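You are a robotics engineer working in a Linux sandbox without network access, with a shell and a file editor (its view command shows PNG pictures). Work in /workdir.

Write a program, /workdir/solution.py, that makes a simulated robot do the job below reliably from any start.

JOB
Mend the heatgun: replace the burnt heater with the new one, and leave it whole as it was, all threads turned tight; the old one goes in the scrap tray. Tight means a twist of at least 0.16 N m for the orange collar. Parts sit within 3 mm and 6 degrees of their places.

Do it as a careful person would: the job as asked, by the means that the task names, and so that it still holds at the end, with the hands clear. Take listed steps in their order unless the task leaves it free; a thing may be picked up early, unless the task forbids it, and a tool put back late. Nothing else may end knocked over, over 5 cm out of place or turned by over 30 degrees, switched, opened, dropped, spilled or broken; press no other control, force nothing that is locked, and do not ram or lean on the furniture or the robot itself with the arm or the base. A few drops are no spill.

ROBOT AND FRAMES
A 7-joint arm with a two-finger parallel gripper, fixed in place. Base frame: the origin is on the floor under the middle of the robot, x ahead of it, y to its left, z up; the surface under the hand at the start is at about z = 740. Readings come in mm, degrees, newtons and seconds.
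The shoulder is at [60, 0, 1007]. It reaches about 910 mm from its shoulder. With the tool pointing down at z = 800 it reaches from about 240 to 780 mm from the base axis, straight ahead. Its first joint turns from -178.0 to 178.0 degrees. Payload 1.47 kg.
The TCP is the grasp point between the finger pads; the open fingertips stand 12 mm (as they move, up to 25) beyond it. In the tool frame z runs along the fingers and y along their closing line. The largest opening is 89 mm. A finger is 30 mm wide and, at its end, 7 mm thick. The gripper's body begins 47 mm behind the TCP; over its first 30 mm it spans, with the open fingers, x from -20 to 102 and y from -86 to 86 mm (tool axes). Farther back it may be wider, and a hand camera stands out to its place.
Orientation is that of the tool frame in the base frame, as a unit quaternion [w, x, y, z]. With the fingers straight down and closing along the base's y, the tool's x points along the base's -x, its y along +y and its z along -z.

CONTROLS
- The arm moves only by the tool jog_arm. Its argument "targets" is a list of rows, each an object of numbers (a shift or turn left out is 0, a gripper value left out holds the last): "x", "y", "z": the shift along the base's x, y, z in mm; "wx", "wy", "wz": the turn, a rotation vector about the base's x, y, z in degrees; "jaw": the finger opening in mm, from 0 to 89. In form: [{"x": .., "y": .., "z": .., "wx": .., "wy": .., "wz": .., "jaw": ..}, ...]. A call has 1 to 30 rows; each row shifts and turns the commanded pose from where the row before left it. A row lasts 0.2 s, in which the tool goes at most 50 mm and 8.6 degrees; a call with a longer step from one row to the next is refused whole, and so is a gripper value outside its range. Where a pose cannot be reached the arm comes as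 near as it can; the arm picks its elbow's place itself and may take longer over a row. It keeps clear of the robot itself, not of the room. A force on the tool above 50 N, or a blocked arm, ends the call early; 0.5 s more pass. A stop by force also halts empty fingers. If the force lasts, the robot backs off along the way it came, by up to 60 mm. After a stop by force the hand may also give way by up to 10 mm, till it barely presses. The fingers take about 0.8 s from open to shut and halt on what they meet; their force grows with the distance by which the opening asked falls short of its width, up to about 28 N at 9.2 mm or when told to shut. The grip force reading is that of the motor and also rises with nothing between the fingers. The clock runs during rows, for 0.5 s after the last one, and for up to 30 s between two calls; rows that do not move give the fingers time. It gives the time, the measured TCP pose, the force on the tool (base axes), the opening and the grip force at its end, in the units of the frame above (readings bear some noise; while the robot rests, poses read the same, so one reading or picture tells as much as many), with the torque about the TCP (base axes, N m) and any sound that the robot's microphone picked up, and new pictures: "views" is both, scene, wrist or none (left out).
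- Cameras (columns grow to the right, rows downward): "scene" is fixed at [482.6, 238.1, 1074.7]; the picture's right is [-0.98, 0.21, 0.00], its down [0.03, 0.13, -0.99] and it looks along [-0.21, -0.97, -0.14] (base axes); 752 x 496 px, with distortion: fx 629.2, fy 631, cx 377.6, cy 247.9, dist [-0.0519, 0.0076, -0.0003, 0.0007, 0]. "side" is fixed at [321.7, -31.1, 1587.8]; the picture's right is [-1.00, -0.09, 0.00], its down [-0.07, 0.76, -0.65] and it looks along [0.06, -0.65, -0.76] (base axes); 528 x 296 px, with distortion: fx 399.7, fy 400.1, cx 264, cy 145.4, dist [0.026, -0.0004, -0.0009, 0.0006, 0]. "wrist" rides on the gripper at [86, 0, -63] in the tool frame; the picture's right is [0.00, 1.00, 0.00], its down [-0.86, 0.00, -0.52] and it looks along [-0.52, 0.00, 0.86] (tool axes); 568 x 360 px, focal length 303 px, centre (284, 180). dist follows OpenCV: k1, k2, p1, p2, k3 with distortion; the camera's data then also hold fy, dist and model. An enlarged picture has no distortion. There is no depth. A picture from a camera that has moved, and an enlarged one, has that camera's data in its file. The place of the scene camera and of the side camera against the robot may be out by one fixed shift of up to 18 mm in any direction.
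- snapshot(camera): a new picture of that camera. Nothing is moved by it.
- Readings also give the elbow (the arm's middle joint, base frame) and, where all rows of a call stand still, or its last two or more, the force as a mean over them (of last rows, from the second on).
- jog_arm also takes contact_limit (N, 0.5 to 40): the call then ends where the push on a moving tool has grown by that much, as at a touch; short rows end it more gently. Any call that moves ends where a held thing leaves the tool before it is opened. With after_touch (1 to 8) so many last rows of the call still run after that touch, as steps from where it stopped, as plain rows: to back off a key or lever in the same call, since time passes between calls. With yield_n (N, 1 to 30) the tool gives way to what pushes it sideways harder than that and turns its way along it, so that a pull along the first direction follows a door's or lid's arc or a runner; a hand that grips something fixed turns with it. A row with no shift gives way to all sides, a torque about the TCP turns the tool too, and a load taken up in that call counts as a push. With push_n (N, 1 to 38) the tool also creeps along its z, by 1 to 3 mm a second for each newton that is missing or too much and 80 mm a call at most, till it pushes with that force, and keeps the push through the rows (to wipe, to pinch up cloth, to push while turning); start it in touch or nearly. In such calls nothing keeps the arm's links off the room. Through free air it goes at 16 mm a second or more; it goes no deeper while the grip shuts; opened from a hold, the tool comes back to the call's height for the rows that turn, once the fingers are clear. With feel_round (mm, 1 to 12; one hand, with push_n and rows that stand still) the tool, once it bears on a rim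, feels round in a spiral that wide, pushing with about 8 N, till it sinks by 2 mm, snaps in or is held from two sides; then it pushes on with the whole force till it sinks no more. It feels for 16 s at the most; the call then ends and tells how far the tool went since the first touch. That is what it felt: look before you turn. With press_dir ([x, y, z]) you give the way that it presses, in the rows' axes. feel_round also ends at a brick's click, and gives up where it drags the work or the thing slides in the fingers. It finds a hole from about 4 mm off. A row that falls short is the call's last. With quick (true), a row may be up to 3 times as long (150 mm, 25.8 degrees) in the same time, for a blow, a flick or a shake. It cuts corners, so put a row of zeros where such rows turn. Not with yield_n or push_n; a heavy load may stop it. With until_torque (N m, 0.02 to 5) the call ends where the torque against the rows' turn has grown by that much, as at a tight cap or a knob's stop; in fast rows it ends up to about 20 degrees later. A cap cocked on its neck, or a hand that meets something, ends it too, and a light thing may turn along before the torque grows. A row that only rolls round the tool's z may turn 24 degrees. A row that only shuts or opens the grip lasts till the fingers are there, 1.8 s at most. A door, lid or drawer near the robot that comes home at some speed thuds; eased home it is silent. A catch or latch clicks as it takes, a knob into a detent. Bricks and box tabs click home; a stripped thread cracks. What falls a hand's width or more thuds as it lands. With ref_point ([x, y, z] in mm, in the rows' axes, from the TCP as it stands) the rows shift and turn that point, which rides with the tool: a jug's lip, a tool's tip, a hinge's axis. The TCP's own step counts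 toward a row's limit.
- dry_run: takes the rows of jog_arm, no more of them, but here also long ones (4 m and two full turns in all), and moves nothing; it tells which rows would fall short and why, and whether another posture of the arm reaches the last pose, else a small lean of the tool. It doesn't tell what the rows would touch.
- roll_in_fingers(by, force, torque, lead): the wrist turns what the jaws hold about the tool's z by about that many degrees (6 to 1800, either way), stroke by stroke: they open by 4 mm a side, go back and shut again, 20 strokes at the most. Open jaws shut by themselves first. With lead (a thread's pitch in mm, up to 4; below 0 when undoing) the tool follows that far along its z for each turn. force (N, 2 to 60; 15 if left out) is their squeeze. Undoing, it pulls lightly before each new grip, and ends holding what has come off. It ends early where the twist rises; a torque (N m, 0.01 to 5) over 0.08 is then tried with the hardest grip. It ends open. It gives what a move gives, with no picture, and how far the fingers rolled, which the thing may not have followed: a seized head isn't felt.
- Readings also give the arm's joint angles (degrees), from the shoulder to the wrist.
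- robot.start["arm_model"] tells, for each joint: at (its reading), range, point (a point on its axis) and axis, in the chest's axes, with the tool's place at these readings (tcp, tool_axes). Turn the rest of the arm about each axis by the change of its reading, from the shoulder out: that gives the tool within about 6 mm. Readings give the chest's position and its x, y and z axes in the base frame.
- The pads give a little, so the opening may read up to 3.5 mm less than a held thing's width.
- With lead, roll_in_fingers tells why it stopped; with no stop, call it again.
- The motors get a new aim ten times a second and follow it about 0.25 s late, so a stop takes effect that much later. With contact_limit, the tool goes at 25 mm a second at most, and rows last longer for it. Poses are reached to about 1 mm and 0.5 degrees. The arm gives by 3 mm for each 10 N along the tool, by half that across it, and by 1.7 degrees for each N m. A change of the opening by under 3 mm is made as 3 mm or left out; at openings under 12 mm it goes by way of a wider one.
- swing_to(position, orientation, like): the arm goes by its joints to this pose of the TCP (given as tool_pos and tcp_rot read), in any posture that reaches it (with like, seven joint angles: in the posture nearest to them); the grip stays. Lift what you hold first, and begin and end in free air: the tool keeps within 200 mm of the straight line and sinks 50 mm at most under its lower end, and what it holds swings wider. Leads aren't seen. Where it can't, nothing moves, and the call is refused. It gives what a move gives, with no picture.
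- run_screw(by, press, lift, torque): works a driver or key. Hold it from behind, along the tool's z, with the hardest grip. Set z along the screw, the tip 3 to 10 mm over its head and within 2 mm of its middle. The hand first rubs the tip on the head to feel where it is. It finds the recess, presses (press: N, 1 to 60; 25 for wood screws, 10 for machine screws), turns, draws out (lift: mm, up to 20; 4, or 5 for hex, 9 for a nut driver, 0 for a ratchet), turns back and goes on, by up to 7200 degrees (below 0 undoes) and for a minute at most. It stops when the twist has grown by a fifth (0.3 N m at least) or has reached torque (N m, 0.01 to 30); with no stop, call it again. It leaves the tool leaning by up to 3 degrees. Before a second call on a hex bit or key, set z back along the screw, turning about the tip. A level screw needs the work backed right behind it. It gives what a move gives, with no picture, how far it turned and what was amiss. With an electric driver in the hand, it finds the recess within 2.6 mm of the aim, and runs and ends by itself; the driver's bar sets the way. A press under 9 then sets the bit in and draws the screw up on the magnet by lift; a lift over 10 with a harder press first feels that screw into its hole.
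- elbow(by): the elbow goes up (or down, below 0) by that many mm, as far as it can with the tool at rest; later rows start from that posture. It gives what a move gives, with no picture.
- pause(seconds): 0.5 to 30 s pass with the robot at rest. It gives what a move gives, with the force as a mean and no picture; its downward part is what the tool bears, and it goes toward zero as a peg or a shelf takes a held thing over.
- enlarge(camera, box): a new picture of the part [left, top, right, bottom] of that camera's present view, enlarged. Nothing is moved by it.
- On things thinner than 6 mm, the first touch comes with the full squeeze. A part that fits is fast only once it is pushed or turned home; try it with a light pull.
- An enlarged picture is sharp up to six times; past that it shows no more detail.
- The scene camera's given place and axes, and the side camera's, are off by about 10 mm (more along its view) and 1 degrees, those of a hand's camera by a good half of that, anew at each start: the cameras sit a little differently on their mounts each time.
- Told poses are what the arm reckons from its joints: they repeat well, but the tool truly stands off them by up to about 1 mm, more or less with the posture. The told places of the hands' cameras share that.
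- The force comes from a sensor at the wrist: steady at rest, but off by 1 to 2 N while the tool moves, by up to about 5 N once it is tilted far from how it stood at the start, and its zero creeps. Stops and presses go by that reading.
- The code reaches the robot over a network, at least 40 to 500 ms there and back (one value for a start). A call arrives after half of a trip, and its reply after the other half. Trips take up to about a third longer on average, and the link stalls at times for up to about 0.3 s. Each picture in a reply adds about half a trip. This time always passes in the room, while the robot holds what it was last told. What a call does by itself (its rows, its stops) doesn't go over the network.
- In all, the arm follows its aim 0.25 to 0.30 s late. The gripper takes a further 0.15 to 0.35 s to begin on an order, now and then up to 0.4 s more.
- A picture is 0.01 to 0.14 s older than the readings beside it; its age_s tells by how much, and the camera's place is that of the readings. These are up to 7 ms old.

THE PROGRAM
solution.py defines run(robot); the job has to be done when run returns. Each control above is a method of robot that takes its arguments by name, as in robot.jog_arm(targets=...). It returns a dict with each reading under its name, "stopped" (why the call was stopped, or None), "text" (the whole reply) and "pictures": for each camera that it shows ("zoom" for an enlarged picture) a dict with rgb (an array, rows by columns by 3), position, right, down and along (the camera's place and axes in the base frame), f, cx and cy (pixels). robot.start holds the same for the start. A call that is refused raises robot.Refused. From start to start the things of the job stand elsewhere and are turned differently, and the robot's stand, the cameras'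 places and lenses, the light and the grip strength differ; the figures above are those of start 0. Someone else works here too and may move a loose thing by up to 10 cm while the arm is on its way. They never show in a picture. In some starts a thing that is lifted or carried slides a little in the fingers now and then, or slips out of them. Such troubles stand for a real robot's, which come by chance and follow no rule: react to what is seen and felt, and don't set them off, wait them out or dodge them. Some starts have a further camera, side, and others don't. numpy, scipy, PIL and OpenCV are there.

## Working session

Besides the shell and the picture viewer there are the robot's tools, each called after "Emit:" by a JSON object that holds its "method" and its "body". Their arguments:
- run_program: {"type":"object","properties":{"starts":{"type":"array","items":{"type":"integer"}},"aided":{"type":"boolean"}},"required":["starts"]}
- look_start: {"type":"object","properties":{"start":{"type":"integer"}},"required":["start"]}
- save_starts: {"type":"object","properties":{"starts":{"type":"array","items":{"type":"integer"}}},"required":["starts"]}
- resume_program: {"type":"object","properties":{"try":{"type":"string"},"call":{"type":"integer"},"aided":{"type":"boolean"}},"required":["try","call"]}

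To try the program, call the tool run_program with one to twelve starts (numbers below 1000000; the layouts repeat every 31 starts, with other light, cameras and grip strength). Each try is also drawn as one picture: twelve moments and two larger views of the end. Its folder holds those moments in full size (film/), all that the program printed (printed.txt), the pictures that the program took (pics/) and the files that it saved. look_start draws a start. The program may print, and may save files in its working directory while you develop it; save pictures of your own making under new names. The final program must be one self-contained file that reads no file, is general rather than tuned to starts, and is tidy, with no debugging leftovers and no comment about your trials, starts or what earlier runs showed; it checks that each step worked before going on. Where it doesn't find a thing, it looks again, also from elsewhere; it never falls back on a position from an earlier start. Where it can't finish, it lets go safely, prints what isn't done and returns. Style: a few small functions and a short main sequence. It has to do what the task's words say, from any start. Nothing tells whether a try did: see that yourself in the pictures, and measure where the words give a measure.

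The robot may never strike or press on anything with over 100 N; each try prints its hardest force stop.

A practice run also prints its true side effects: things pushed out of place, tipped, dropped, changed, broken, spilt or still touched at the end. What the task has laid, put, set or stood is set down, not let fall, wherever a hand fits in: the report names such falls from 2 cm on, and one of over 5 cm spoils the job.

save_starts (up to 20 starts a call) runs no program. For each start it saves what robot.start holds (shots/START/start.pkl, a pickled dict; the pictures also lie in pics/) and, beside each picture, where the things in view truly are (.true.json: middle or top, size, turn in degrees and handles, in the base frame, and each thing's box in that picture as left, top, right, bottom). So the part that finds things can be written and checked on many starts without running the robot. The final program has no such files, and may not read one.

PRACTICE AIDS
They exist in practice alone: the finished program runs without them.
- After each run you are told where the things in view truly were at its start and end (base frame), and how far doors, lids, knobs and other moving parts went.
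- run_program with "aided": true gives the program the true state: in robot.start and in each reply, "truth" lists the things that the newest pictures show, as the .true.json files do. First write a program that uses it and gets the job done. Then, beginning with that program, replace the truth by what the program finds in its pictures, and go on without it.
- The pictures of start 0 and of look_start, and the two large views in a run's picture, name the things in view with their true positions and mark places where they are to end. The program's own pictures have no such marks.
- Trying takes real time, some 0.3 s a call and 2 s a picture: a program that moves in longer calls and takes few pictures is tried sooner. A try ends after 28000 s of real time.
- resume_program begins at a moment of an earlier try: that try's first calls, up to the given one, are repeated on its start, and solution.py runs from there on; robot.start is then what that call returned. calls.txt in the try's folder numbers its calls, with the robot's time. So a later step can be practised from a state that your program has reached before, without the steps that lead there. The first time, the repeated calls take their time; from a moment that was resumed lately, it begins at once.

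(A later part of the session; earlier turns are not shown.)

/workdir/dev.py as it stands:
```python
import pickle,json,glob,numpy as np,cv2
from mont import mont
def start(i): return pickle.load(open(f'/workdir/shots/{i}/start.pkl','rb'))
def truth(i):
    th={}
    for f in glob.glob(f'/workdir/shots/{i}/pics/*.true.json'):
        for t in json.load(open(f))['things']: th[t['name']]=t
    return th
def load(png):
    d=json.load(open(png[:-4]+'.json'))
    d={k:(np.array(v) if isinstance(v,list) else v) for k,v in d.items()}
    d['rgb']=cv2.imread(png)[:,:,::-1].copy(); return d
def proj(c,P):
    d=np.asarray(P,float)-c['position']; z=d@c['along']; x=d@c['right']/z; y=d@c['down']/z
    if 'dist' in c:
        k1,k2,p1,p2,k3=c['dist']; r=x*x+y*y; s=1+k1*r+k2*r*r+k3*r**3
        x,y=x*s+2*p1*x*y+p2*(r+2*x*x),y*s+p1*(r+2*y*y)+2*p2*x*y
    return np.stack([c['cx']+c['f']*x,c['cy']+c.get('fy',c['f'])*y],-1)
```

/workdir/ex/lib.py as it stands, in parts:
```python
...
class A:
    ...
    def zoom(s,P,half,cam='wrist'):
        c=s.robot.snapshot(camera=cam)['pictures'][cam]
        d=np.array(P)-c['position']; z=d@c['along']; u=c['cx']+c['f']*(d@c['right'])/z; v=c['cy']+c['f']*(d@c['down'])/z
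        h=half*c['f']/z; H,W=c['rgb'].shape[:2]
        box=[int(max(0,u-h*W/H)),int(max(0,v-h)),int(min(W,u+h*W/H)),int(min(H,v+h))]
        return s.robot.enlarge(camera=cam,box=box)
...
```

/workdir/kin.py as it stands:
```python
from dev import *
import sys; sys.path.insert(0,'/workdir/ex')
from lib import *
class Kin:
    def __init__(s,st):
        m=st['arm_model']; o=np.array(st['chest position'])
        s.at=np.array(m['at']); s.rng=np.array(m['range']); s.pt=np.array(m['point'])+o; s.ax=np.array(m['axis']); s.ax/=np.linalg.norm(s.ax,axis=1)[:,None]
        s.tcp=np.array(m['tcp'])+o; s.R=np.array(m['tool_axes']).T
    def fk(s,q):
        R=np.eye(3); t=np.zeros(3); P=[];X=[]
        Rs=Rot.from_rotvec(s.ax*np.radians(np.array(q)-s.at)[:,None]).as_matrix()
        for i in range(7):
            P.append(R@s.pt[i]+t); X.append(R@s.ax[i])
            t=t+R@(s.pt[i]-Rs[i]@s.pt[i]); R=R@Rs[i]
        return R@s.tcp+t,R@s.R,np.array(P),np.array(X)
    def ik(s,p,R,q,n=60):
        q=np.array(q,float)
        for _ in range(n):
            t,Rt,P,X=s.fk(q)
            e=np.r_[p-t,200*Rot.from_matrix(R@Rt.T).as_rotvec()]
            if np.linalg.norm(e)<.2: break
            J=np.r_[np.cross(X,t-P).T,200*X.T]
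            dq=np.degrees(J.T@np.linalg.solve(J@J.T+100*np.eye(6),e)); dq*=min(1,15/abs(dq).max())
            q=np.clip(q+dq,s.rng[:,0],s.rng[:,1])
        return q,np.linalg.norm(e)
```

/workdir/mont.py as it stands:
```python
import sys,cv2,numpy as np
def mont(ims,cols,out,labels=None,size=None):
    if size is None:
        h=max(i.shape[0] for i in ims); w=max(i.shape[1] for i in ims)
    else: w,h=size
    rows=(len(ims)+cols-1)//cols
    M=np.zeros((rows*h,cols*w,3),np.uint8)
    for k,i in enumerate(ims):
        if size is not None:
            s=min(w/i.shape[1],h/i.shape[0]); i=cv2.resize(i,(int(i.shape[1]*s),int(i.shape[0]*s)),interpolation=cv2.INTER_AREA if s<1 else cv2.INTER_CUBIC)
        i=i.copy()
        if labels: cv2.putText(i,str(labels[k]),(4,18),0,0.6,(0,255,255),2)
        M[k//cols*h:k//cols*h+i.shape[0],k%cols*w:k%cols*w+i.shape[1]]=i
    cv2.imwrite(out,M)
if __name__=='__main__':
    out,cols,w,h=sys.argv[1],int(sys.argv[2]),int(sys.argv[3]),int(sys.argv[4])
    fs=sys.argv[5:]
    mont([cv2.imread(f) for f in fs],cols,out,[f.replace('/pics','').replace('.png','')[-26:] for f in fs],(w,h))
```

```bash
cd /workdir && grep -E "push|heater" runs/008_start6/printed.txt | cut -c1-130 | sed -n 1,50p; grep -l leaflet shots/*/pics/*.true.json | wc -l; grep -h -o '"name": "[^"]*"' shots/*/pics/*.true.json | sort | uniq -c; grep -rl leaflet runs/011* | head; python3 -c "
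from dev import *
print(truth(1)['gun scrap'])"; ls runs/011_start18; python3 - <<'E'
import sys; sys.path.insert(0,'/workdir')
from dev import *
s=start(0); print(s.keys()); print(s['text'][:1500])
E
```

```text
    burnt heater [90.0, 628.0, 856.0] 0.0 0
    burnt heater [90.0, 628.0, 898.0] 0.0 0
push0 t 276.4 p [ 89.6 627.1 879.6] dp [-0.4 -0.9 -0.4] dR [0. 0. 0.] F [0.0, -0.3, 0.0] T [0.05, 0.0, 0.0] w 22.0 27.4 q [84, 35,
[]push0 t 277.4 p [ 89.5 627.2 877.5] dp [-0.5 -0.8 -0.5] dR [0. 0. 0.] F [-0.1, -0.7, -0.2] T [0.1, -0.02, 0.0] w 22.0 27.8 q [84
[]push0 t 278.4 p [ 89.8 627.2 876.8] dp [-0.2 -0.8  0.8] dR [ 0.08 -0.08 -0.  ] F [0.4, -0.3, 0.9] T [0.14, -0.04, 0.0] w 22.0 28
[]push0 t 279.4 p [ 90.1 627.7 875.7] dp [ 0.1 -0.3  1.7] dR [-0.   -0.16 -0.  ] F [0.3, -1.6, 3.4] T [0.08, -0.01, 0.0] w 22.0 27
[]push0 t 280.4 p [ 90.1 627.6 875.1] dp [ 0.1 -0.4  3.1] dR [-0.   -0.16 -0.  ] F [0.4, -2.4, 5.1] T [0.03, 0.01, 0.0] w 22.0 27.
[]push0 t 281.5 p [ 89.9 627.6 874.4] dp [-0.1 -0.4  4.4] dR [-0.   -0.16 -0.  ] F [0.2, -3.1, 6.8] T [-0.04, -0.02, 0.0] w 22.0 2
[]push0 t 282.5 p [ 89.9 627.7 873. ] dp [-0.1 -0.3  5. ] dR [-0.   -0.16 -0.  ] F [-0.3, -4.1, 8.4] T [-0.09, -0.07, 0.0] w 22.0 
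[]push0 t 283.5 p [ 89.9 627.7 872.6] dp [-0.1 -0.3  6.6] dR [-0.   -0.16 -0.  ] F [-0.1, -5.4, 10.6] T [-0.13, -0.04, -0.02] w 22
[]push0 t 284.5 p [ 89.8 627.9 872.4] dp [-0.2 -0.1  8.4] dR [-0.   -0.16 -0.  ] F [-0.2, -7.0, 13.5] T [-0.18, -0.04, 0.0] w 22.0
    burnt heater [90.0, 628.0, 860.0] 0.0 0
push2 t 290.2 p [ 92.1 627.4 880.5] dp [ 0.1 -0.6  0.5] dR [ 0.16 -0.    0.  ] F [-0.3, -0.9, -0.7] T [0.13, -0.05, 0.0] w 22.0 28
[]push2 t 291.2 p [ 91.7 627.6 877.4] dp [-0.3 -0.4 -0.6] dR [0. 0. 0.] F [-0.2, -0.8, -0.4] T [0.11, -0.04, -0.01] w 22.0 27.7 q 
[]push2 t 292.3 p [ 90.1 627.8 876.7] dp [-1.9 -0.2  0.7] dR [0.08 0.08 0.16] F [-1.9, -1.6, 0.6] T [0.11, 0.02, 0.0] w 22.0 27.7 
[]push2 t 293.3 p [ 90.5 627.5 876.1] dp [-1.5 -0.5  2.1] dR [0.17 0.16 0.08] F [-2.5, -0.8, 2.0] T [0.12, 0.11, 0.0] w 22.0 27.6 
[]push2 t 294.3 p [ 90.3 627.6 875.1] dp [-1.7 -0.4  3.1] dR [0.17 0.16 0.08] F [-2.6, -1.9, 4.3] T [0.07, 0.12, 0.0] w 22.0 28.2 
[]push2 t 295.3 p [ 90.4 627.8 874.4] dp [-1.6 -0.2  4.4] dR [0.17 0.16 0.08] F [-2.8, -3.0, 5.8] T [0.04, 0.08, 0.0] w 22.0 28.4 
[]push2 t 296.4 p [ 90.1 627.9 873.5] dp [-1.9 -0.1  5.5] dR [0.17 0.16 0.16] F [-2.5, -3.6, 6.7] T [0.0, 0.17, 0.0] w 22.0 27.9 q
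[]push2 t 297.4 p [ 90.1 627.9 873.3] dp [-1.9 -0.1  7.3] dR [0.17 0.16 0.16] F [-2.6, -5.0, 9.1] T [-0.06, 0.15, 0.0] w 22.0 28.1
[]push2 t 298.4 p [ 90.1 627.7 872.4] dp [-1.9 -0.3  8.4] dR [0.17 0.16 0.16] F [-2.8, -6.4, 11.9] T [-0.12, 0.12, 0.0] w 22.0 28.
    burnt heater [90.0, 628.0, 861.0] 0.0 0
push4 t 304.1 p [ 93.9 627.1 879.4] dp [-0.1 -0.9 -0.6] dR [0. 0. 0.] F [0.1, -0.8, -0.6] T [0.12, 0.02, 0.0] w 22.0 28.0 q [85, 3
[]push4 t 305.1 p [ 94.1 627.4 877.7] dp [ 0.1 -0.6 -0.3] dR [0. 0. 0.] F [0.1, -0.5, -0.8] T [0.09, 0.02, -0.01] w 22.0 28.3 q [8
[]push4 t 306.2 p [ 94.  627.6 877.6] dp [ 0.  -0.4  1.6] dR [ 0.08 -0.08 -0.  ] F [0.2, -0.5, 1.1] T [0.1, 0.01, -0.01] w 22.0 28
[]push4 t 307.2 p [ 94.  627.6 877.6] dp [ 0.  -0.4  3.6] dR [ 0.08 -0.08 -0.  ] F [0.2, -2.3, 4.7] T [0.04, 0.02, -0.01] w 22.0 2
[]push4 t 308.2 p [ 94.  627.7 877.6] dp [ 0.  -0.3  5.6] dR [ 0.08 -0.08 -0.  ] F [0.0, -3.9, 7.4] T [-0.01, -0.01, -0.02] w 22.0
[]push4 t 309.2 p [ 94.  627.8 877.6] dp [ 0.  -0.2  7.6] dR [ 0.08 -0.08 -0.  ] F [0.1, -5.4, 10.1] T [-0.05, 0.01, -0.03] w 22.0
[]push4 t 310.2 p [ 93.9 628.5 877.6] dp [-0.1  0.5  9.6] dR [ 0.48 -0.17  0.  ] F [0.3, -4.7, 11.8] T [0.08, -0.06, -0.01] w 22.0
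[]push4 t 311.3 p [ 93.9 628.5 877.6] dp [-0.1  0.5 11.6] dR [ 0.56 -0.26  0.  ] F [0.3, -6.3, 14.8] T [0.02, -0.05, -0.02] w 22.0
[]push4 t 312.3 p [ 93.8 628.5 877.6] dp [-0.2  0.5 13.6] dR [ 0.56 -0.26  0.  ] F [0.3, -7.9, 17.4] T [-0.03, -0.05, -0.02] w 22.
    burnt heater [94.0, 629.0, 865.0] 0.0 0
0
      3 "name": "blue spacer"
     90 "name": "gun scrap"
     93 "name": "heater"
     93 "name": "orange collar"
     21 "name": "scrap tray"
     93 "name": "steel barrel"
runs/011_start18/solution.py
runs/011_start19/solution.py
runs/011_start22/solution.py
runs/011_start25/solution.py
runs/011_start27/solution.py
runs/011_start37/solution.py
runs/011_start49/solution.py
runs/011_start50/solution.py
runs/011_start53/solution.py
runs/011_start56/solution.py
{'name': 'gun scrap', 'top': [168.0, -625.0, 744.0], 'size': [144.0, 104.0], 'yaw': -144.0}
calls.txt
film
film.png
pics
printed.txt
solution.py
dict_keys(['stopped', 'text', 'time_s', 'tool_pos', 'tcp_rot', 'wrist_force', 'ft_torque', 'grip_width', 'finger_force', 'joint angles', 'elbow', 'chest position', 'chest axes', 'pictures', 'arm_model'])
time_s: 0.0
tool_pos: [231.9, -419.4, 1144.3]
tcp_rot: [0.0, 0.0, 1.0, 0.0]
wrist_force: [0.0, -0.1, -0.2]
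ft_torque: [0.01, -0.01, 0.0]
grip_width: 88.9
finger_force: 0.0
joint angles: [-66.5, -2.9, -1.2, 91.0, -0.1, 91.9, 112.3]
elbow: [74.0, -35.1, 1301.9]
chest position: [0.1, 0.2, 1007.0]
chest axes: [[1.0, 0.0, 0.0], [0.0, 1.0, 0.0], [0.0, 0.0, 1.0]]
```

```bash
cd /workdir && for r in 003_start5 004_start6 005_start6; do echo == $r; cut -c1-220 runs/$r/printed.txt | head -14; done; python3 mont.py v/a.png 2 752 496 runs/006_start6/pics/{005_scene,006_scene,108_scene}.png runs/007_start6/pics/034_scene.png 2>&1 | tail -1; ls runs/00[4-7]*/pics/*scene.png runs/010*/film
```

```text
== 003_start5
[{'name': 'steel barrel', 'centre': [90.0, 628.0, 878.0], 'size': [44.0, 44.0, 100.0], 'yaw': 0.0, 'tilt': 0, 'foot_top_z': [828.0, 928.0]}, {'name': 'heater', 'centre': [431.0, 753.0, 753.0], 'size': [31.0, 31.0, 75.0],
1.62 times; it has an f, cx and cy of its own {'position': array([-326.7,   50.9, 1089.6]), 'right': array([ 0.705 , -0.7092,  0.    ]), 'down': array([-0.1071, -0.1065, -0.9885]), 'along': array([ 0.7011,  0.6969, -0.15
4.88 times; it has an f, cx and cy of its own {'position': array([-326.7,   50.9, 1089.6]), 'right': array([ 0.705 , -0.7092,  0.    ]), 'down': array([-0.1071, -0.1065, -0.9885]), 'along': array([ 0.7011,  0.6969, -0.15
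4.92 times; it has an f, cx and cy of its own {'position': array([-326.7,   50.9, 1089.6]), 'right': array([ 0.705 , -0.7092,  0.    ]), 'down': array([-0.1071, -0.1065, -0.9885]), 'along': array([ 0.7011,  0.6969, -0.15
4.94 times; it has an f, cx and cy of its own {'position': array([-326.7,   50.9, 1089.6]), 'right': array([ 0.705 , -0.7092,  0.    ]), 'down': array([-0.1071, -0.1065, -0.9885]), 'along': array([ 0.7011,  0.6969, -0.15
4.96 times; it has an f, cx and cy of its own {'position': array([-326.7,   50.9, 1089.6]), 'right': array([ 0.705 , -0.7092,  0.    ]), 'down': array([-0.1071, -0.1065, -0.9885]), 'along': array([ 0.7011,  0.6969, -0.15
4.82 times; it has an f, cx and cy of its own {'position': array([-326.7,   50.9, 1089.6]), 'right': array([ 0.705 , -0.7092,  0.    ]), 'down': array([-0.1071, -0.1065, -0.9885]), 'along': array([ 0.7011,  0.6969, -0.15
4.88 times; it has an f, cx and cy of its own {'position': array([-326.7,   50.9, 1089.6]), 'right': array([ 0.705 , -0.7092,  0.    ]), 'down': array([-0.1071, -0.1065, -0.9885]), 'along': array([ 0.7011,  0.6969, -0.15
4.93 times; it has an f, cx and cy of its own {'position': array([-326.7,   50.9, 1089.6]), 'right': array([ 0.705 , -0.7092,  0.    ]), 'down': array([-0.1071, -0.1065, -0.9885]), 'along': array([ 0.7011,  0.6969, -0.15
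2.46 times; it has an f, cx and cy of its own {'position': array([-326.7,   50.9, 1089.6]), 'right': array([ 0.705 , -0.7092,  0.    ]), 'down': array([-0.1071, -0.1065, -0.9885]), 'along': array([ 0.7011,  0.6969, -0.15
== 004_start6
go t 3.0 p [  90.7  478.6 1029.6] dp [0.7 0.6 0.6] dR [ 0.09  0.24 -0.18] F [0.0, -0.2, -0.1] T [0.04, -0.01, 0.0] w 88.8 0.0 q [96.9, 0.1, -10.6, 106.6, 0.2, 73.3, -0.9]  
time_s: 3.0
tool_pos: [90.7, 478.6, 1029.6]
tcp_rot: [-0.002, 0.725, 0.689, -0.001]
wrist_force: [0.0, -0.2, -0.1]
ft_torque: [0.04, -0.01, 0.0]
grip_width: 88.8
finger_force: 0.0
joint angles: [96.9, 0.1, -10.6, 106.6, 0.2, 73.3, -0.9]
elbow: [63.0, 53.0, 1300.1]
joints allow a turn about the tool's z of: [170.0, -170.0]
chest position: [0.1, 0.0, 1007.0]
chest axes: [[1.0, 0.0, 0.0], [0.0, 1.0, 0.0], [0.0, 0.0, 1.0]]
go t 5.0 p [ 89.7 527.3 958.8] dp [-0.3 -0.7 -0.2] dR [-0.   -0.19  0.02] F [0.3, -0.6, 0.3] T [0.0, 0.05, 0.05] w 88.8 0.0 q [92.9, -4.5, -8.4, 146.6, -11.1, -7.2, 8.4]  
== 005_start6
go t 3.2 p [  90.2  477.8 1028.8] dp [ 0.2 -0.2 -0.2] dR [-0.   -0.16 -0.26] F [-0.5, 0.0, 0.2] T [0.02, -0.06, 0.0] w 88.8 0.0 q [97.0, 0.0, -10.6, 106.8, -0.2, 73.3, -0.5]  
go t 6.2 p [ 27.5 571.2 920.3] dp [0.09 0.08 0.52] dR [-0.11  0.13 -0.08] F [1.2, 0.6, 0.0] T [-0.04, 0.06, 0.05] w 74.8 0.1 q [109.3, 17.9, 2.7, 122.1, -92.5, 62.4, 136.8]  
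go t 7.4 p [ 27.5 571.4 864.3] dp [0.09 0.28 0.52] dR [ 0.01  0.   -0.16] F [1.5, 0.9, -0.3] T [-0.02, 0.05, 0.05] w 74.8 0.2 q [109.1, 25.5, 3.0, 120.9, -96.0, 63.3, 144.0]  
go t 11.3 p [ 84.7 622.5 835.7] dp [ 0.26 -0.44 -0.04] dR [-0.07  0.04 -0.11] F [1.5, 0.6, -0.2] T [-0.01, 0.06, 0.08] w 74.8 0.1 q [104.7, 33.8, -2.1, 112.6, -102.7, 56.4, 145.2]  
jaw t 13.6 p [ 84.  622.9 836.3] dp [-0.44 -0.04  0.56] dR [-0.06  0.08  0.1 ] F [-0.4, -0.4, -0.2] T [-0.02, 0.06, 0.07] w 57.6 27.5 q [104.6, 33.7, -2.1, 112.6, -102.8, 56.3, 145.2]  
stroke t 14.6 p [ 84.5 622.4 836.3] dp [-0.4  -0.08  0.56] dR [-0.07  0.03 -0.54] F [-1.5, 0.4, -0.3] T [-0.03, 0.0, -0.16] w 57.6 27.2 q [103.8, 32.1, -2.7, 115.2, -108.9, 53.3, 147.6]  
stroke t 15.6 p [ 85.  621.9 836.3] dp [-0.4  -0.15  0.56] dR [-0.08  0.07 -0.31] F [-0.9, 0.2, 0.1] T [-0.05, 0.08, -0.06] w 57.6 27.7 q [102.7, 30.5, -3.3, 117.6, -116.5, 50.1, 150.7]  
stroke t 16.6 p [ 85.5 621.5 836.3] dp [-0.43 -0.18  0.56] dR [-0.04  0.07 -0.42] F [-0.5, 0.5, -0.2] T [0.0, 0.05, -0.05] w 57.6 28.2 q [101.4, 29.2, -3.7, 119.5, -124.1, 47.5, 153.9]  
stroke t 17.7 p [ 86.3 621.1 836.1] dp [-0.2  -0.25  0.36] dR [-0.12 -0.01 -0.17] F [0.2, 0.7, -0.2] T [0.01, 0.06, 0.12] w 57.6 28.0 q [99.7, 28.1, -3.9, 121.1, -133.1, 44.9, 157.9]  
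stroke t 18.7 p [ 86.9 620.6 836.2] dp [-0.19 -0.47  0.46] dR [-0.03  0.01 -0.16] F [0.3, 0.6, 0.1] T [-0.02, 0.06, 0.13] w 57.6 27.8 q [97.8, 27.2, -3.8, 122.1, -141.9, 43.0, 161.9]  
stroke t 19.7 p [ 87.6 620.4 836.3] dp [-0.11 -0.44  0.56] dR [-0.05 -0.01 -0.25] F [0.4, 0.0, 0.9] T [-0.08, 0.09, 0.13] w 57.6 27.0 q [95.6, 26.6, -3.4, 122.9, -151.0, 41.4, 166.2]  
stroke t 23.9 p [ 95.9 622.2 836.3] dp [ 0.84 -0.24  0.16] dR [-0.04 -0.13 -0.38] F [0.3, -0.6, 1.4] T [-0.08, -0.06, -0.17] w 57.6 27.6 q [26.5, 77.6, 57.0, 84.4, -147.6, -28.7, 62.5]  
pull t 25.1 p [ 95.9 622.3 836.3] dp [ 0.84 -0.14 -2.84] dR [-0.04 -0.13 -0.38] F [1.1, -4.2, -5.3] T [0.01, -0.07, -0.22] w 57.6 27.5 q [26.6, 77.5, 56.9, 84.3, -147.5, -28.7, 62.5]  
    ['orange collar', [90.0, 628.0, 829.0], [58.0, 58.0, 19.0], 90.0, 0, [820.0, 839.0]]
AttributeError: 'NoneType' object has no attribute 'shape'
runs/004_start6/pics/000_scene.png
runs/004_start6/pics/002_scene.png
runs/004_start6/pics/003_scene.png
runs/004_start6/pics/008_scene.png
runs/004_start6/pics/009_scene.png
runs/004_start6/pics/011_scene.png
runs/004_start6/pics/014_scene.png
runs/005_start6/pics/000_scene.png
runs/005_start6/pics/005_scene.png
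runs/005_start6/pics/006_scene.png
runs/005_start6/pics/108_scene.png
runs/006_start6/pics/000_scene.png
runs/006_start6/pics/034_scene.png
runs/006_start6/pics/035_scene.png
runs/006_start6/pics/115_scene.png
runs/007_start6/pics/117_scene.png
runs/007_start6/pics/126_scene.png
runs/007_start6/pics/129_scene.png
runs/007_start6/pics/130_scene.png
runs/007_start6/pics/131_scene.png
runs/007_start6/pics/135_scene.png
runs/007_start6/pics/137_scene.png
runs/007_start6/pics/142_scene.png

runs/010_start6/film:
00_272s.png
01_288s.png
02_305s.png
03_325s.png
04_343s.png
05_363s.png
06_404s.png
07_428s.png
08_452s.png
09_477s.png
10_502s.png
11_513s.png
```

```bash
cd /workdir && grep -v "^[a-z_ ]*:" runs/004_start6/printed.txt | cut -c1-250 | head -14; head -20 runs/010_start6/printed.txt | cut -c1-200; python3 mont.py v/a.png 2 752 496 runs/004_start6/pics/003_scene.png runs/006_start6/pics/034_scene.png runs/010_start6/film/04_343s.png runs/010_start6/film/06_404s.png; ls -la v/a.png
```

```text
go t 3.0 p [  90.7  478.6 1029.6] dp [0.7 0.6 0.6] dR [ 0.09  0.24 -0.18] F [0.0, -0.2, -0.1] T [0.04, -0.01, 0.0] w 88.8 0.0 q [96.9, 0.1, -10.6, 106.6, 0.2, 73.3, -0.9]  
joints allow a turn about the tool's z of: [170.0, -170.0]
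go t 5.0 p [ 89.7 527.3 958.8] dp [-0.3 -0.7 -0.2] dR [-0.   -0.19  0.02] F [0.3, -0.6, 0.3] T [0.0, 0.05, 0.05] w 88.8 0.0 q [92.9, -4.5, -8.4, 146.6, -11.1, -7.2, 8.4]  
go t 7.9 p [ 92.9 520.1 840.9] dp [0. 0. 0.] dR [0. 0. 0.] F [1.0, -1.0, 0.9] T [-0.12, 0.03, 0.15] w 88.8 0.0 q [65.6, 53.3, 20.1, 141.5, -6.5, -92.4, -19.5] stopped in row 6: the arm was blocked; the commanded pose is now the measured one 
go t 9.8 p [ 91.3 522.7 838.2] dp [0. 0. 0.] dR [0. 0. 0.] F [1.0, -0.9, 1.0] T [-0.14, 0.0, 0.14] w 88.8 0.0 q [62.5, 54.4, 14.5, 138.9, -24.7, -89.8, -16.9] stopped in row 4: the arm was blocked; the commanded pose is now the measured one 
go t 10.9 p [ 96.2 524.8 840.7] dp [0. 0. 0.] dR [0. 0. 0.] F [0.9, -0.8, 1.0] T [-0.15, 0.0, 0.12] w 88.8 0.2 q [62.7, 54.6, 15.5, 138.8, -21.5, -90.8, -17.4] stopped in row 2: the arm was blocked; the commanded pose is now the measured one 
go t 13.2 p [ 90.1 527.2 959.2] dp [ 0.1 -0.8  0.2] dR [ 0.28 -0.3  -0.37] F [0.5, -0.5, 1.1] T [-0.05, 0.07, 0.07] w 88.8 0.2 q [85.2, -4.4, -2.3, 146.4, -18.9, -7.7, 15.6]  
go t 16.4 p [329.9 648.8 872.8] dp [-0.1 -0.2 -0.2] dR [-0.31 -0.84  0.01] F [-0.3, -0.4, 0.1] T [0.06, -0.04, 0.0] w 88.8 0.0 q [73.1, 58.0, -12.9, 45.3, 10.2, 77.5, 25.0]  
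go t 19.9 p [329.9 648.3 832.9] dp [-0.1 -0.7 -0.1] dR [ 0.67 -0.45 -0.34] F [0.2, -0.9, -0.7] T [0.11, 0.04, 0.0] w 88.8 0.1 q [67.1, 57.0, 0.7, 53.0, -0.8, 69.2, -61.0]  
joints allow a turn about the tool's z of: [250.0, -120.0]
hardest press of base, trunk or arm so far: 79 N
go t 353.4 p [ 95.7 622.5 832.6] dp [ 0.64  0.06 -3.14] F [0.1, -2.7, 1.4] T [-0.01, -0.13, -0.26] w 72.0 0.1 q [54, 60, 12, 91, -90, -55, 32]  
jaw t 355.7 p [ 95.4 622.6 832.9] dp [ 0.34  0.16 -2.84] F [-0.2, -2.9, 1.6] T [-0.02, -0.18, -0.29] w 56.8 27.8 q [54, 60, 12, 91, -90, -55, 32]  
stroke t 358.8 p [ 84.4 622.9 832.5] dp [-0.06 -0.04 -2.74] F [1.2, 0.2, -0.3] T [0.09, 0.06, 0.14] w 56.8 27.3 q [96, 61, 20, 90, 71, -74, -36]  
   EXTRA {'stopped': None}
    orange collar [90.0, 628.0, 834.0] -80.0 0
jaw t 360.4 p [ 84.5 622.9 832.5] dp [ 0.04 -0.04 -2.74] F [1.6, 0.0, -0.5] T [0.05, 0.03, 0.16] w 72.0 0.0 q [96, 61, 20, 90, 70, -74, -36]  
back t 363.5 p [ 94.7 622.2 832.8] dp [-0.36 -0.24 -2.44] F [-1.1, -2.0, 1.1] T [-0.01, -0.16, -0.29] w 72.0 0.1 q [52, 60, 14, 91, -92, -53, 32]  
jaw t 365.3 p [ 95.3 622.7 832.8] dp [ 0.24  0.26 -2.44] F [0.1, -2.3, 1.4] T [-0.03, -0.14, -0.22] w 56.8 27.8 q [52, 60, 14, 90, -92, -53, 32]  
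stroke t 368.3 p [ 84.8 623.2 832.2] dp [ 0.34  0.26 -2.54] F [2.1, 1.1, -0.2] T [0.14, 0.02, 0.2] w 56.8 28.4 q [94, 62, 23, 90, 69, -76, -37]  
   EXTRA {'stopped': None}
    orange collar [90.0, 628.0, 833.0] -169.0 0
jaw t 370.2 p [ 84.8 623.2 832.2] dp [ 0.34  0.26 -2.54] F [1.8, 0.0, -0.6] T [0.05, 0.02, 0.17] w 72.0 0.0 q [94, 62, 23, 90, 69, -76, -37]  
back t 373.2 p [ 95.6 622.2 832.4] dp [ 0.54 -0.24 -2.34] F [-0.3, -2.5, 1.7] T [-0.04, -0.16, -0.26] w 72.0 0.1 q [49, 61, 18, 91, -94, -51, 32]  
jaw t 375.0 p [ 95.6 622.2 832.5] dp [ 0.54 -0.24 -2.24] F [-0.6, -2.6, 1.3] T [-0.01, -0.14, -0.31] w 56.8 27.1 q [49, 61, 18, 90, -94, -51, 32]  
stroke t 378.1 p [ 84.2 623.  832. ] dp [-0.26  0.06 -2.24] F [1.2, 0.7, 0.8] T [0.13, 0.04, 0.14] w 56.8 27.6 q [92, 63, 26, 89, 67, -78, -38]  
   EXTRA {'stopped': None}
    orange collar [90.0, 628.0, 833.0] 101.0 0
jaw t 379.7 p [ 84.3 623.  832.1] dp [-0.16  0.06 -2.14] F [1.6, -0.2, -0.6] T [0.06, 0.02, 0.17] w 72.0 0.0 q [92, 63, 26, 89, 67, -78, -38]  
back t 382.7 p [ 95.6 622.4 831.6] dp [ 0.54 -0.04 -2.64] F [-0.7, -2.8, 1.2] T [0.02, -0.13, -0.33] w 72.0 0.1 q [46, 62, 22, 91, -97, -48, 32]  
jaw t 384.8 p [ 95.5 622.3 831.6] dp [ 0.44 -0.14 -2.64] F [-0.2, -2.0, 1.5] T [-0.06, -0.17, -0.24] w 56.8 27.8 q [47, 62, 22, 90, -98, -49, 33]  
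-rw-r--r-- 1 agent agent 1616870 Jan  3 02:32 v/a.png
```

View /workdir/v/a.png

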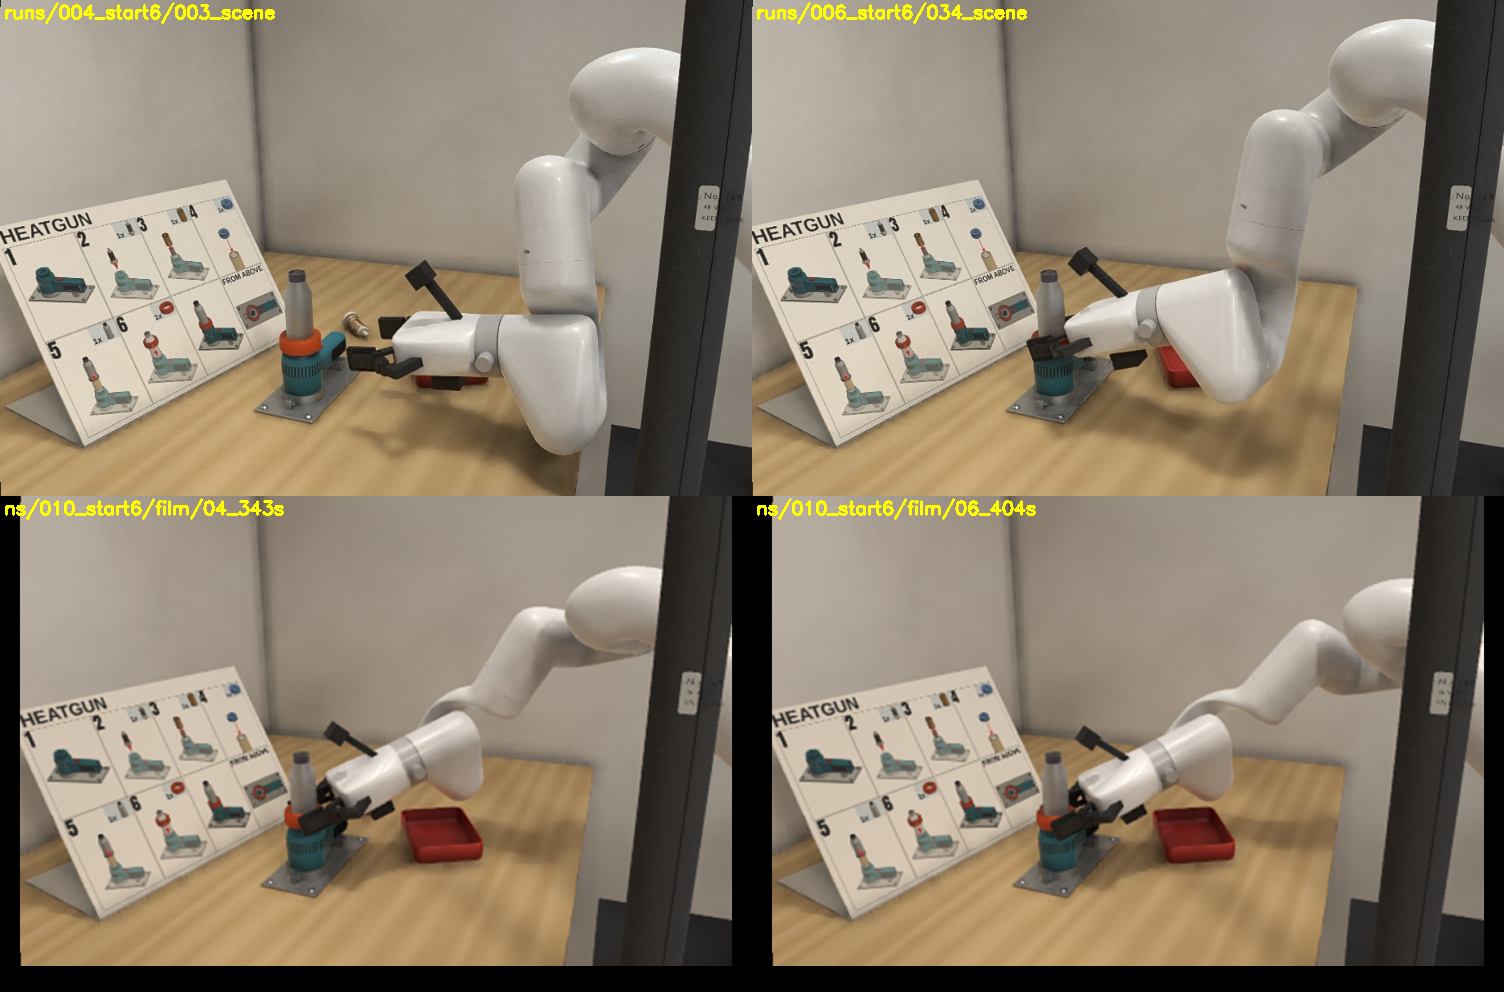

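```bash
cd /workdir && cat > t2.py <<'E'
from kin import *
k=Kin(start(6))
for q in ([65.6, 53.3, 20.1, 141.5, -6.5, -92.4, -19.5],[62.5, 54.4, 14.5, 138.9, -24.7, -89.8, -16.9],[54, 60, 12, 91, -90, -55, 32],[96, 61, 20, 90, 71, -74, -36],[46, 62, 22, 91, -97, -48, 32],[104.6, 33.7, -2.1, 112.6, -102.8, 56.3, 145.2],[26.5, 77.6, 57.0, 84.4, -147.6, -28.7, 62.5]):
    t,R,P,X=k.fk(q); print(t,'z',R[:,2],'J4',P[3],'J6',P[5],'ax6',X[5],'ax5',X[4])
E
python3 t2.py; grep -E "^(back|stroke|base)" runs/010_start6/printed.txt | sed 's/.* q //' | tr '\n' ' ' | cut -c1-1500; echo; grep -E "^(back|stroke|go|swing)" runs/009_start6/printed.txt | sed 's/.* q //' | tr '\n' ' ' | cut -c1-1200
```

```text
[ 93.26 519.81 840.91] z [ 0.05  0.99 -0.15] J4 [ 152.93  248.25 1142.57] J6 [ 57.95 266.55 805.06] ax6 [-0.95  0.09  0.3 ] ax5 [-0.31 -0.16 -0.94]
[ 90.82 522.46 838.09] z [-0.14  0.98 -0.11] J4 [ 172.15  243.66 1136.23] J6 [105.22 268.72 792.49] ax6 [-0.96 -0.1   0.27] ax5 [-0.26 -0.14 -0.96]
[ 92.2  621.22 829.91] z [-0.63  0.69 -0.34] J4 [ 215.56  232.49 1109.02] J6 [292.95 460.55 853.55] ax6 [-0.51 -0.71 -0.49] ax5 [ 0.11  0.51 -0.86]
[ 91.28 622.32 833.85] z [ 0.7   0.63 -0.35] J4 [  12.98  276.81 1105.89] J6 [-126.87  487.09  861.98] ax6 [-0.39  0.74  0.56] ax5 [-0.39  0.42 -0.82]
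[ 98.13 621.61 827.74] z [-0.62  0.7  -0.35] J4 [ 241.59  216.21 1101.56] J6 [296.74 458.66 853.69] ax6 [-0.51 -0.7  -0.49] ax5 [ 0.02  0.56 -0.83]
[ 84.76 622.98 836.64] z [ 0.7   0.63 -0.34] J4 [  10.    200.09 1221.66] J6 [-41.78 449.31 979.86] ax6 [ 0.41 -0.74 -0.54] ax5 [-0.11  0.55 -0.83]
[ 95.66 621.69 836.59] z [-0.63  0.7  -0.34] J4 [ 302.08  169.83 1041.97] J6 [308.82 485.49 888.41] ax6 [-0.14 -0.53 -0.83] ax5 [-0.18  0.84 -0.51]
[96, 61, 20, 90, 71, -74, -36]   [52, 60, 14, 91, -92, -53, 32]   [94, 62, 23, 90, 69, -76, -37]   [49, 61, 18, 91, -94, -51, 32]   [92, 63, 26, 89, 67, -78, -38]   [46, 62, 22, 91, -97, -48, 32]   [90, 64, 29, 89, 65, -80, -39]   [43, 63, 26, 90, -101, -46, 33]   [87, 66, 34, 89, 62, -82, -41]   [40, 65, 31, 89, -106, -43, 36]   [86, 67, 36, 88, 60, -84, -42]   [40, 65, 31, 89, -106, -43, 36]   [85, 67, 37, 88, 60, -84, -42]   [38, 66, 33, 89, -109, -41, 37]   [86, 67, 35, 88, 60, -83, -41]   [39, 66, 32, 90, -107, -42, 35]   [87, 67, 35, 88, 61, -83, -41]   [40, 65, 30, 90, -105, -43, 34]   [86, 67, 36, 88, 61, -84, -42]   [40, 65, 31, 89, -106, -43, 35]   [86, 67, 36, 88, 60, -84, -42]   [40, 66, 31, 89, -107, -42, 35]   [58, 53, 34, 128, 3, -64, -29]   [62, 53, 35, 126, 12, -67, -30]   [65, 54, 35, 124, 19, -69, -31]   [68, 56, 36, 120, 26, -72, -32]   [71, 57, 36, 117, 33, -74, -33]   [74, 59, 36, 112, 39, -76, -34]   [77, 60, 37, 108, 45, -78, -36]   [80, 63, 37, 102, 50, -80, -38]   [83, 65, 37, 95, 55, -82, -40]   [87, 67, 34, 88, 61, -83, -41]   [62, 51, 29, 127, 4, -63, -24]   [63, 51, 28, 127, 4, -64, -23]   [65, 50, 26, 128, 2, -63, -21]   [66, 49, 24, 127, 2, -63, -19]   

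[84, 35, 4, 82, -3, 63, 2]   [84, 36, 4, 82, -3, 62, 2] stopped in row 9: the force on the tool changed by as much a  [83, 34, 6, 78, -3, 71, 2]   [88, 0, 13, 124, 0, 57, 14]   [91, 18, 10, 131, -5, 32, 18]   [88, 0, 13, 123, 0, 59, 14]   [83, 33, 6, 77, -4, 71, 2]   [83, 37, 6, 83, -4, 62, 2] stopped in row 25: the force on the tool changed by as much   [82, 33, 7, 76, -4, 73, 2]   [96, 16, 16, 99, -4, 67, 26]   [98, 28, 13, 108, -8, 47, 28]   [95, 15, 17, 92, -4, 76, 26]   [82, 35, 8, 62, -5, 85, 2]   [81, 37, 8, 77, -6, 69, 3] stopped in row 5: the force on the tool changed by as much a  [82, 35, 9, 62, -6, 85, 3]   [76, 2, 11, 104, 0, 76, 0]   [74, 0, 14, 159, 0, -49, 0]   [75, 35, 13, 146, 1, -70, -8]   [76, 45, 12, 128, 1, -62, -10]   [55, 59, 11, 91, -90, -56, 32]   [55, 59, 11, 91, -90, -56, 32]   [68, 46, 15, 128, -12, -60, -10] stopped in row 9: the torque grew by the amount asked; the c  
```

```bash
cd /workdir && python3 -c "
import cv2,glob
for f in sorted(glob.glob('runs/008_start6/pics/*zoom.png')): print(f,cv2.imread(f).shape)"; cat runs/008_start6/pics/160_zoom.json; cat > t3.py <<'E'
from dev import *
np.set_printoptions(precision=2,suppress=True,linewidth=160)
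import matplotlib
E
python3 t3.py 2>&1 | tail -1; cat > t3.py <<'E'
from dev import *
np.set_printoptions(precision=2,suppress=True,linewidth=160)
def logs(rgb): return np.log(cv2.GaussianBlur(rgb.astype(np.float32),(0,0),.8)+4)
for i in range(31):
    im=start(i)['pictures']['wrist']['rgb']; L=logs(im); a=L[...,0]-L[...,1]; b=L[...,2]-L[...,1]
    m=(a>0.03)&(a<.45)&(b<-.22)&(b>-.8)&(L[...,1]>4)
    w=np.median(L[m],0); A=a-(w[0]-w[1]); B=b-(w[2]-w[1]); l=L[...,1]-w[1]
    o=(A>.4)&(B<-.25); r=(A>.6)&(B>0); t=(A<-.6); wh=(B>.2)&(l>0)&(A>-.3)
    f=lambda k: np.array([np.median(x[k]) for x in (A,B,l)]) if k.sum()>100 else '-'
    print(i,np.exp(w).round(),'%.2f'%m.mean(),np.array([w[0]-w[1],w[2]-w[1]]),'sd',np.array([A[m].std(),B[m].std()]),'o',f(o),'r',f(r),'t',f(t),'w',f(wh))
E
python3 t3.py
```

```text
runs/008_start6/pics/150_zoom.png (497, 752, 3)
runs/008_start6/pics/160_zoom.png (360, 568, 3)
runs/008_start6/pics/173_zoom.png (497, 752, 3)
runs/008_start6/pics/175_zoom.png (360, 568, 3)
{"position": [94.8, 713.7, 1012.6], "right": [0.9989, -0.0469, 0.0016], "down": [-0.041, -0.8558, 0.5157], "along": [-0.0228, -0.5152, -0.8567], "f": 701.7, "cx": 289.8, "cy": 202.0, "age_s": 0.117}ModuleNotFoundError: No module named 'matplotlib'
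0 [162. 134.  96.] 0.63 [ 0.19 -0.34] sd [0.02 0.02] o [ 0.74 -0.39 -0.8 ] r [ 0.82  0.24 -1.01] t [-0.74  0.43 -0.38] w [-0.13  0.27  0.21]
1 [188. 157. 111.] 0.54 [ 0.18 -0.35] sd [0.02 0.02] o [ 0.73 -0.36 -0.8 ] r [ 0.73  0.12 -0.96] t [-0.76  0.41 -0.5 ] w [-0.14  0.32  0.22]
2 [207. 162. 107.] 0.54 [ 0.24 -0.41] sd [0.02 0.03] o [ 0.71 -0.37 -0.79] r [ 0.86  0.21 -1.01] t [-0.74  0.41 -0.51] w [-0.15  0.31  0.24]
3 [157. 132.  93.] 0.66 [ 0.17 -0.35] sd [0.02 0.02] o [ 0.73 -0.39 -0.82] r [ 0.91  0.22 -1.05] t [-0.75  0.4  -0.59] w [-0.13  0.26  0.25]
4 [181. 150. 106.] 0.70 [ 0.19 -0.35] sd [0.01 0.02] o [ 0.74 -0.38 -0.9 ] r [ 0.91  0.21 -1.11] t [-0.74  0.4  -0.66] w [-0.12  0.26  0.17]
5 [193. 162. 110.] 0.55 [ 0.18 -0.38] sd [0.02 0.03] o [ 0.71 -0.36 -0.75] r [ 0.92  0.2  -1.1 ] t [-0.73  0.41 -0.44] w [-0.12  0.26  0.27]
6 [180. 145.  99.] 0.49 [ 0.22 -0.38] sd [0.02 0.03] o [ 0.75 -0.41 -1.  ] r [ 0.92  0.19 -1.16] t [-0.7   0.37 -0.74] w [-0.14  0.32  0.21]
7 [171. 141.  96.] 0.45 [ 0.19 -0.38] sd [0.02 0.03] o - r [ 0.86  0.22 -1.08] t [-0.73  0.41 -0.51] w [-0.13  0.28  0.06]
8 [195. 168. 118.] 0.56 [ 0.15 -0.35] sd [0.01 0.02] o - r [ 0.94  0.12 -1.36] t [-0.68  0.37 -0.63] w [-0.14  0.31  0.13]
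9 [239. 187. 133.] 0.35 [ 0.25 -0.34] sd [0.02 0.03] o - r [ 0.87  0.21 -0.97] t - w [-0.12  0.29  0.02]
10 [211. 177. 115.] 0.51 [ 0.18 -0.43] sd [0.02 0.04] o [ 0.71 -0.36 -0.7 ] r [ 0.92  0.2  -1.05] t [-0.74  0.41 -0.41] w [-0.14  0.31  0.06]
11 [160. 132.  91.] 0.51 [ 0.19 -0.37] sd [0.02 0.02] o [ 0.77 -0.47 -0.92] r [ 0.92  0.21 -1.11] t [-0.74  0.4  -0.68] w [-0.13  0.26  0.19]
12 [177. 149. 105.] 0.55 [ 0.17 -0.35] sd [0.02 0.02] o [ 0.72 -0.4  -0.72] r [ 0.86  0.22 -1.  ] t [-0.75  0.42 -0.3 ] w [-0.13  0.27  0.19]
13 [157. 133.  94.] 0.47 [ 0.16 -0.35] sd [0.02 0.02] o - r [ 0.88  0.23 -1.03] t [-0.8   0.44 -0.22] w [-0.14  0.32  0.08]
14 [187. 157. 111.] 0.45 [ 0.18 -0.35] sd [0.02 0.02] o - r [ 0.84  0.24 -1.02] t [-0.77  0.43 -0.24] w [-0.14  0.29  0.03]
15 [189. 158. 109.] 0.58 [ 0.18 -0.37] sd [0.02 0.03] o [ 0.72 -0.37 -0.76] r [ 0.92  0.21 -1.06] t [-0.7   0.4  -0.59] w [-0.12  0.26  0.26]
16 [171. 150. 106.] 0.60 [ 0.13 -0.35] sd [0.02 0.02] o [ 0.71 -0.38 -0.69] r [ 0.86  0.23 -1.02] t [-0.78  0.43 -0.34] w [-0.14  0.28  0.14]
17 [166. 131.  89.] 0.62 [ 0.23 -0.39] sd [0.02 0.02] o [ 0.72 -0.4  -0.72] r [ 0.82  0.23 -1.02] t [-0.73  0.4  -0.43] w [-0.15  0.32  0.42]
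18 [196. 167. 117.] 0.71 [ 0.16 -0.35] sd [0.02 0.02] o [ 0.72 -0.36 -0.76] r [ 0.86  0.22 -1.11] t [-0.73  0.41 -0.46] w [-0.13  0.27  0.26]
19 [161. 135.  94.] 0.47 [ 0.18 -0.36] sd [0.01 0.02] o - r [ 0.87  0.22 -1.06] t [-0.78  0.43 -0.23] w [-0.14  0.31  0.05]
20 [152. 126.  89.] 0.65 [ 0.18 -0.35] sd [0.02 0.02] o [ 0.75 -0.42 -0.78] r [ 0.87  0.23 -1.1 ] t [-0.73  0.4  -0.58] w [-0.14  0.3   0.14]
21 [197. 159. 109.] 0.64 [ 0.21 -0.38] sd [0.01 0.02] o [ 0.74 -0.41 -0.87] r [ 0.92  0.2  -1.11] t [-0.7   0.4  -0.66] w [-0.12  0.26  0.21]
22 [157. 129.  90.] 0.50 [ 0.2  -0.36] sd [0.02 0.03] o [ 0.71 -0.35 -0.72] r [ 0.93  0.21 -1.07] t [-0.78  0.43 -0.21] w [-0.15  0.31  0.08]
23 [184. 151. 105.] 0.48 [ 0.2  -0.37] sd [0.02 0.03] o [ 0.73 -0.4  -0.83] r [ 0.9   0.2  -1.18] t [-0.75  0.4  -0.63] w [-0.15  0.32  0.2 ]
24 [177. 145. 100.] 0.51 [ 0.2  -0.37] sd [0.02 0.02] o [ 0.73 -0.41 -0.71] r [ 0.91  0.22 -1.06] t [-0.74  0.43 -0.27] w [-0.13  0.3   0.08]
25 [213. 162. 107.] 0.55 [ 0.27 -0.42] sd [0.01 0.03] o [ 0.72 -0.38 -0.79] r [ 0.9   0.19 -1.2 ] t [-0.72  0.4  -0.57] w [-0.13  0.26  0.24]
26 [218. 178. 126.] 0.59 [ 0.2  -0.34] sd [0.02 0.02] o [ 0.72 -0.38 -0.74] r [ 0.86  0.22 -1.04] t [-0.76  0.42 -0.34] w [-0.14  0.26  0.23]
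27 [165. 136.  96.] 0.60 [ 0.2  -0.35] sd [0.01 0.02] o - r [ 0.94  0.21 -1.2 ] t [-0.73  0.42 -0.5 ] w [-0.13  0.29  0.08]
28 [228. 197. 144.] 0.57 [ 0.15 -0.32] sd [0.02 0.02] o [ 0.71 -0.37 -0.78] r [ 0.86  0.22 -1.09] t [-0.79  0.42 -0.31] w [-0.14  0.27  0.24]
29 [158. 130.  88.] 0.35 [ 0.2  -0.39] sd [0.02 0.03] o - r [ 0.84  0.22 -0.97] t - w [-0.15  0.3   0.05]
30 [209. 172. 121.] 0.48 [ 0.19 -0.35] sd [0.02 0.02] o - r [ 0.84  0.22 -0.93] t - w [-0.09  0.21  0.02]
```

```bash
cd /workdir && grep -E "^(step|base|jaw)|collar" runs/010_start6/printed.txt | tail -52 | sed -e 's/p \[[^]]*\] dp \[[^]]*\]//' -e 's/ q .*//' | cut -c1-90 | head -42
```

```text
jaw t 439.5  F [1.2, 0.2, -0.4] T [0.02, 0.01, 0.1] w 72.0 0.1
jaw t 444.4  F [-0.3, -2.2, 1.4] T [-0.04, -0.16, -0.25] w 56.8 28.1
    orange collar [90.0, 628.0, 829.0] -170.0 0
jaw t 449.0  F [1.6, 0.4, -0.6] T [0.04, 0.02, 0.12] w 72.0 0.1
jaw t 453.9  F [-0.1, -2.3, 1.6] T [-0.04, -0.16, -0.23] w 56.8 28.4
    orange collar [90.0, 628.0, 829.0] 100.0 0
jaw t 458.6  F [1.8, 0.3, -0.5] T [0.03, 0.04, 0.14] w 72.0 0.0
base t 464.6  F [1.0, -0.9, 0.6] T [-0.04, 0.06, 0.17] w 72.0 0.0
base t 465.4  F [0.7, -1.4, 0.7] T [-0.02, 0.05, 0.14] w 72.0 0.1
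base t 466.2  F [1.1, -1.0, 0.5] T [-0.02, 0.08, 0.2] w 72.0 0.0
base t 467.0  F [1.0, -0.8, 0.5] T [-0.02, 0.07, 0.17] w 72.0 0.1
base t 467.8  F [1.3, -0.5, 0.0] T [0.03, 0.06, 0.2] w 72.0 0.1
base t 468.7  F [0.5, -0.3, -0.3] T [0.03, 0.0, 0.09] w 72.0 0.0
base t 469.5  F [0.8, 0.3, -0.3] T [0.01, 0.01, 0.07] w 72.0 0.1
base t 470.3  F [1.2, -0.2, 0.0] T [0.01, 0.06, 0.16] w 72.0 0.2
base t 471.1  F [1.4, 0.7, -0.5] T [0.01, 0.01, 0.07] w 72.0 0.1
jaw t 474.9  F [0.6, -0.7, 0.8] T [-0.06, 0.04, 0.1] w 56.8 26.7
step t 475.8  F [1.8, 3.2, 0.7] T [-0.03, 0.1, 1.15] w 57.2 27.7
step t 476.6  F [4.0, 5.7, 0.5] T [-0.06, 0.12, 1.06] w 57.6 27.7
step t 477.4  F [3.9, 0.5, 1.9] T [-0.09, 0.1, 1.15] w 57.6 28.3
step t 478.2  F [3.7, 4.5, 1.1] T [-0.03, 0.12, 0.85] w 56.8 28.1
step t 479.1  F [4.7, -1.5, 3.0] T [-0.07, -0.07, 1.38] w 56.8 28.0
step t 479.9  F [5.9, 3.1, 2.1] T [-0.01, 0.01, 1.37] w 57.6 28.1
step t 480.7  F [2.9, -1.8, 2.9] T [0.17, 0.04, 0.93] w 57.6 27.9
step t 481.5  F [6.0, 2.6, 1.2] T [-0.02, -0.02, 0.96] w 57.2 27.9
step t 482.4  F [3.8, -1.3, 3.1] T [-0.09, 0.03, 0.49] w 56.8 27.7
    orange collar [90.0, 628.0, 829.0] 100.0 0
jaw t 484.0  F [1.5, 0.3, -0.5] T [0.02, 0.03, 0.11] w 72.0 0.1
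jaw t 487.7  F [1.0, -1.2, 0.7] T [-0.04, 0.04, 0.15] w 56.8 27.8
step t 488.6  F [3.4, -0.3, 0.9] T [-0.11, 0.09, 0.92] w 57.2 27.9
step t 489.4  F [3.7, 3.4, 0.2] T [-0.03, 0.15, 1.23] w 57.6 27.5
step t 490.2  F [3.0, -3.0, 0.9] T [-0.03, -0.05, 1.02] w 57.6 28.2
step t 491.1  F [3.4, 1.0, 0.6] T [0.01, 0.19, 0.69] w 57.2 27.8
step t 491.9  F [3.5, -2.9, 1.8] T [-0.18, 0.07, 1.01] w 56.8 28.2
step t 492.8  F [4.4, 4.9, 0.1] T [0.13, 0.17, 1.33] w 57.6 28.1
step t 493.6  F [3.3, -3.3, 3.0] T [0.06, 0.03, 1.06] w 57.6 28.0
step t 494.4  F [4.7, 3.0, 1.2] T [0.07, 0.12, 1.05] w 57.2 27.6
step t 495.3  F [3.9, -1.5, 2.4] T [0.1, -0.16, 0.79] w 56.8 27.3
    orange collar [90.0, 628.0, 829.0] 100.0 0
jaw t 497.4  F [1.8, 0.8, -0.6] T [0.02, 0.03, 0.1] w 72.0 0.0
jaw t 501.2  F [1.0, -1.7, 0.8] T [-0.05, 0.05, 0.16] w 56.8 27.7
step t 502.1  F [3.4, 1.0, 0.3] T [-0.02, 0.07, 1.01] w 57.2 27.3
```

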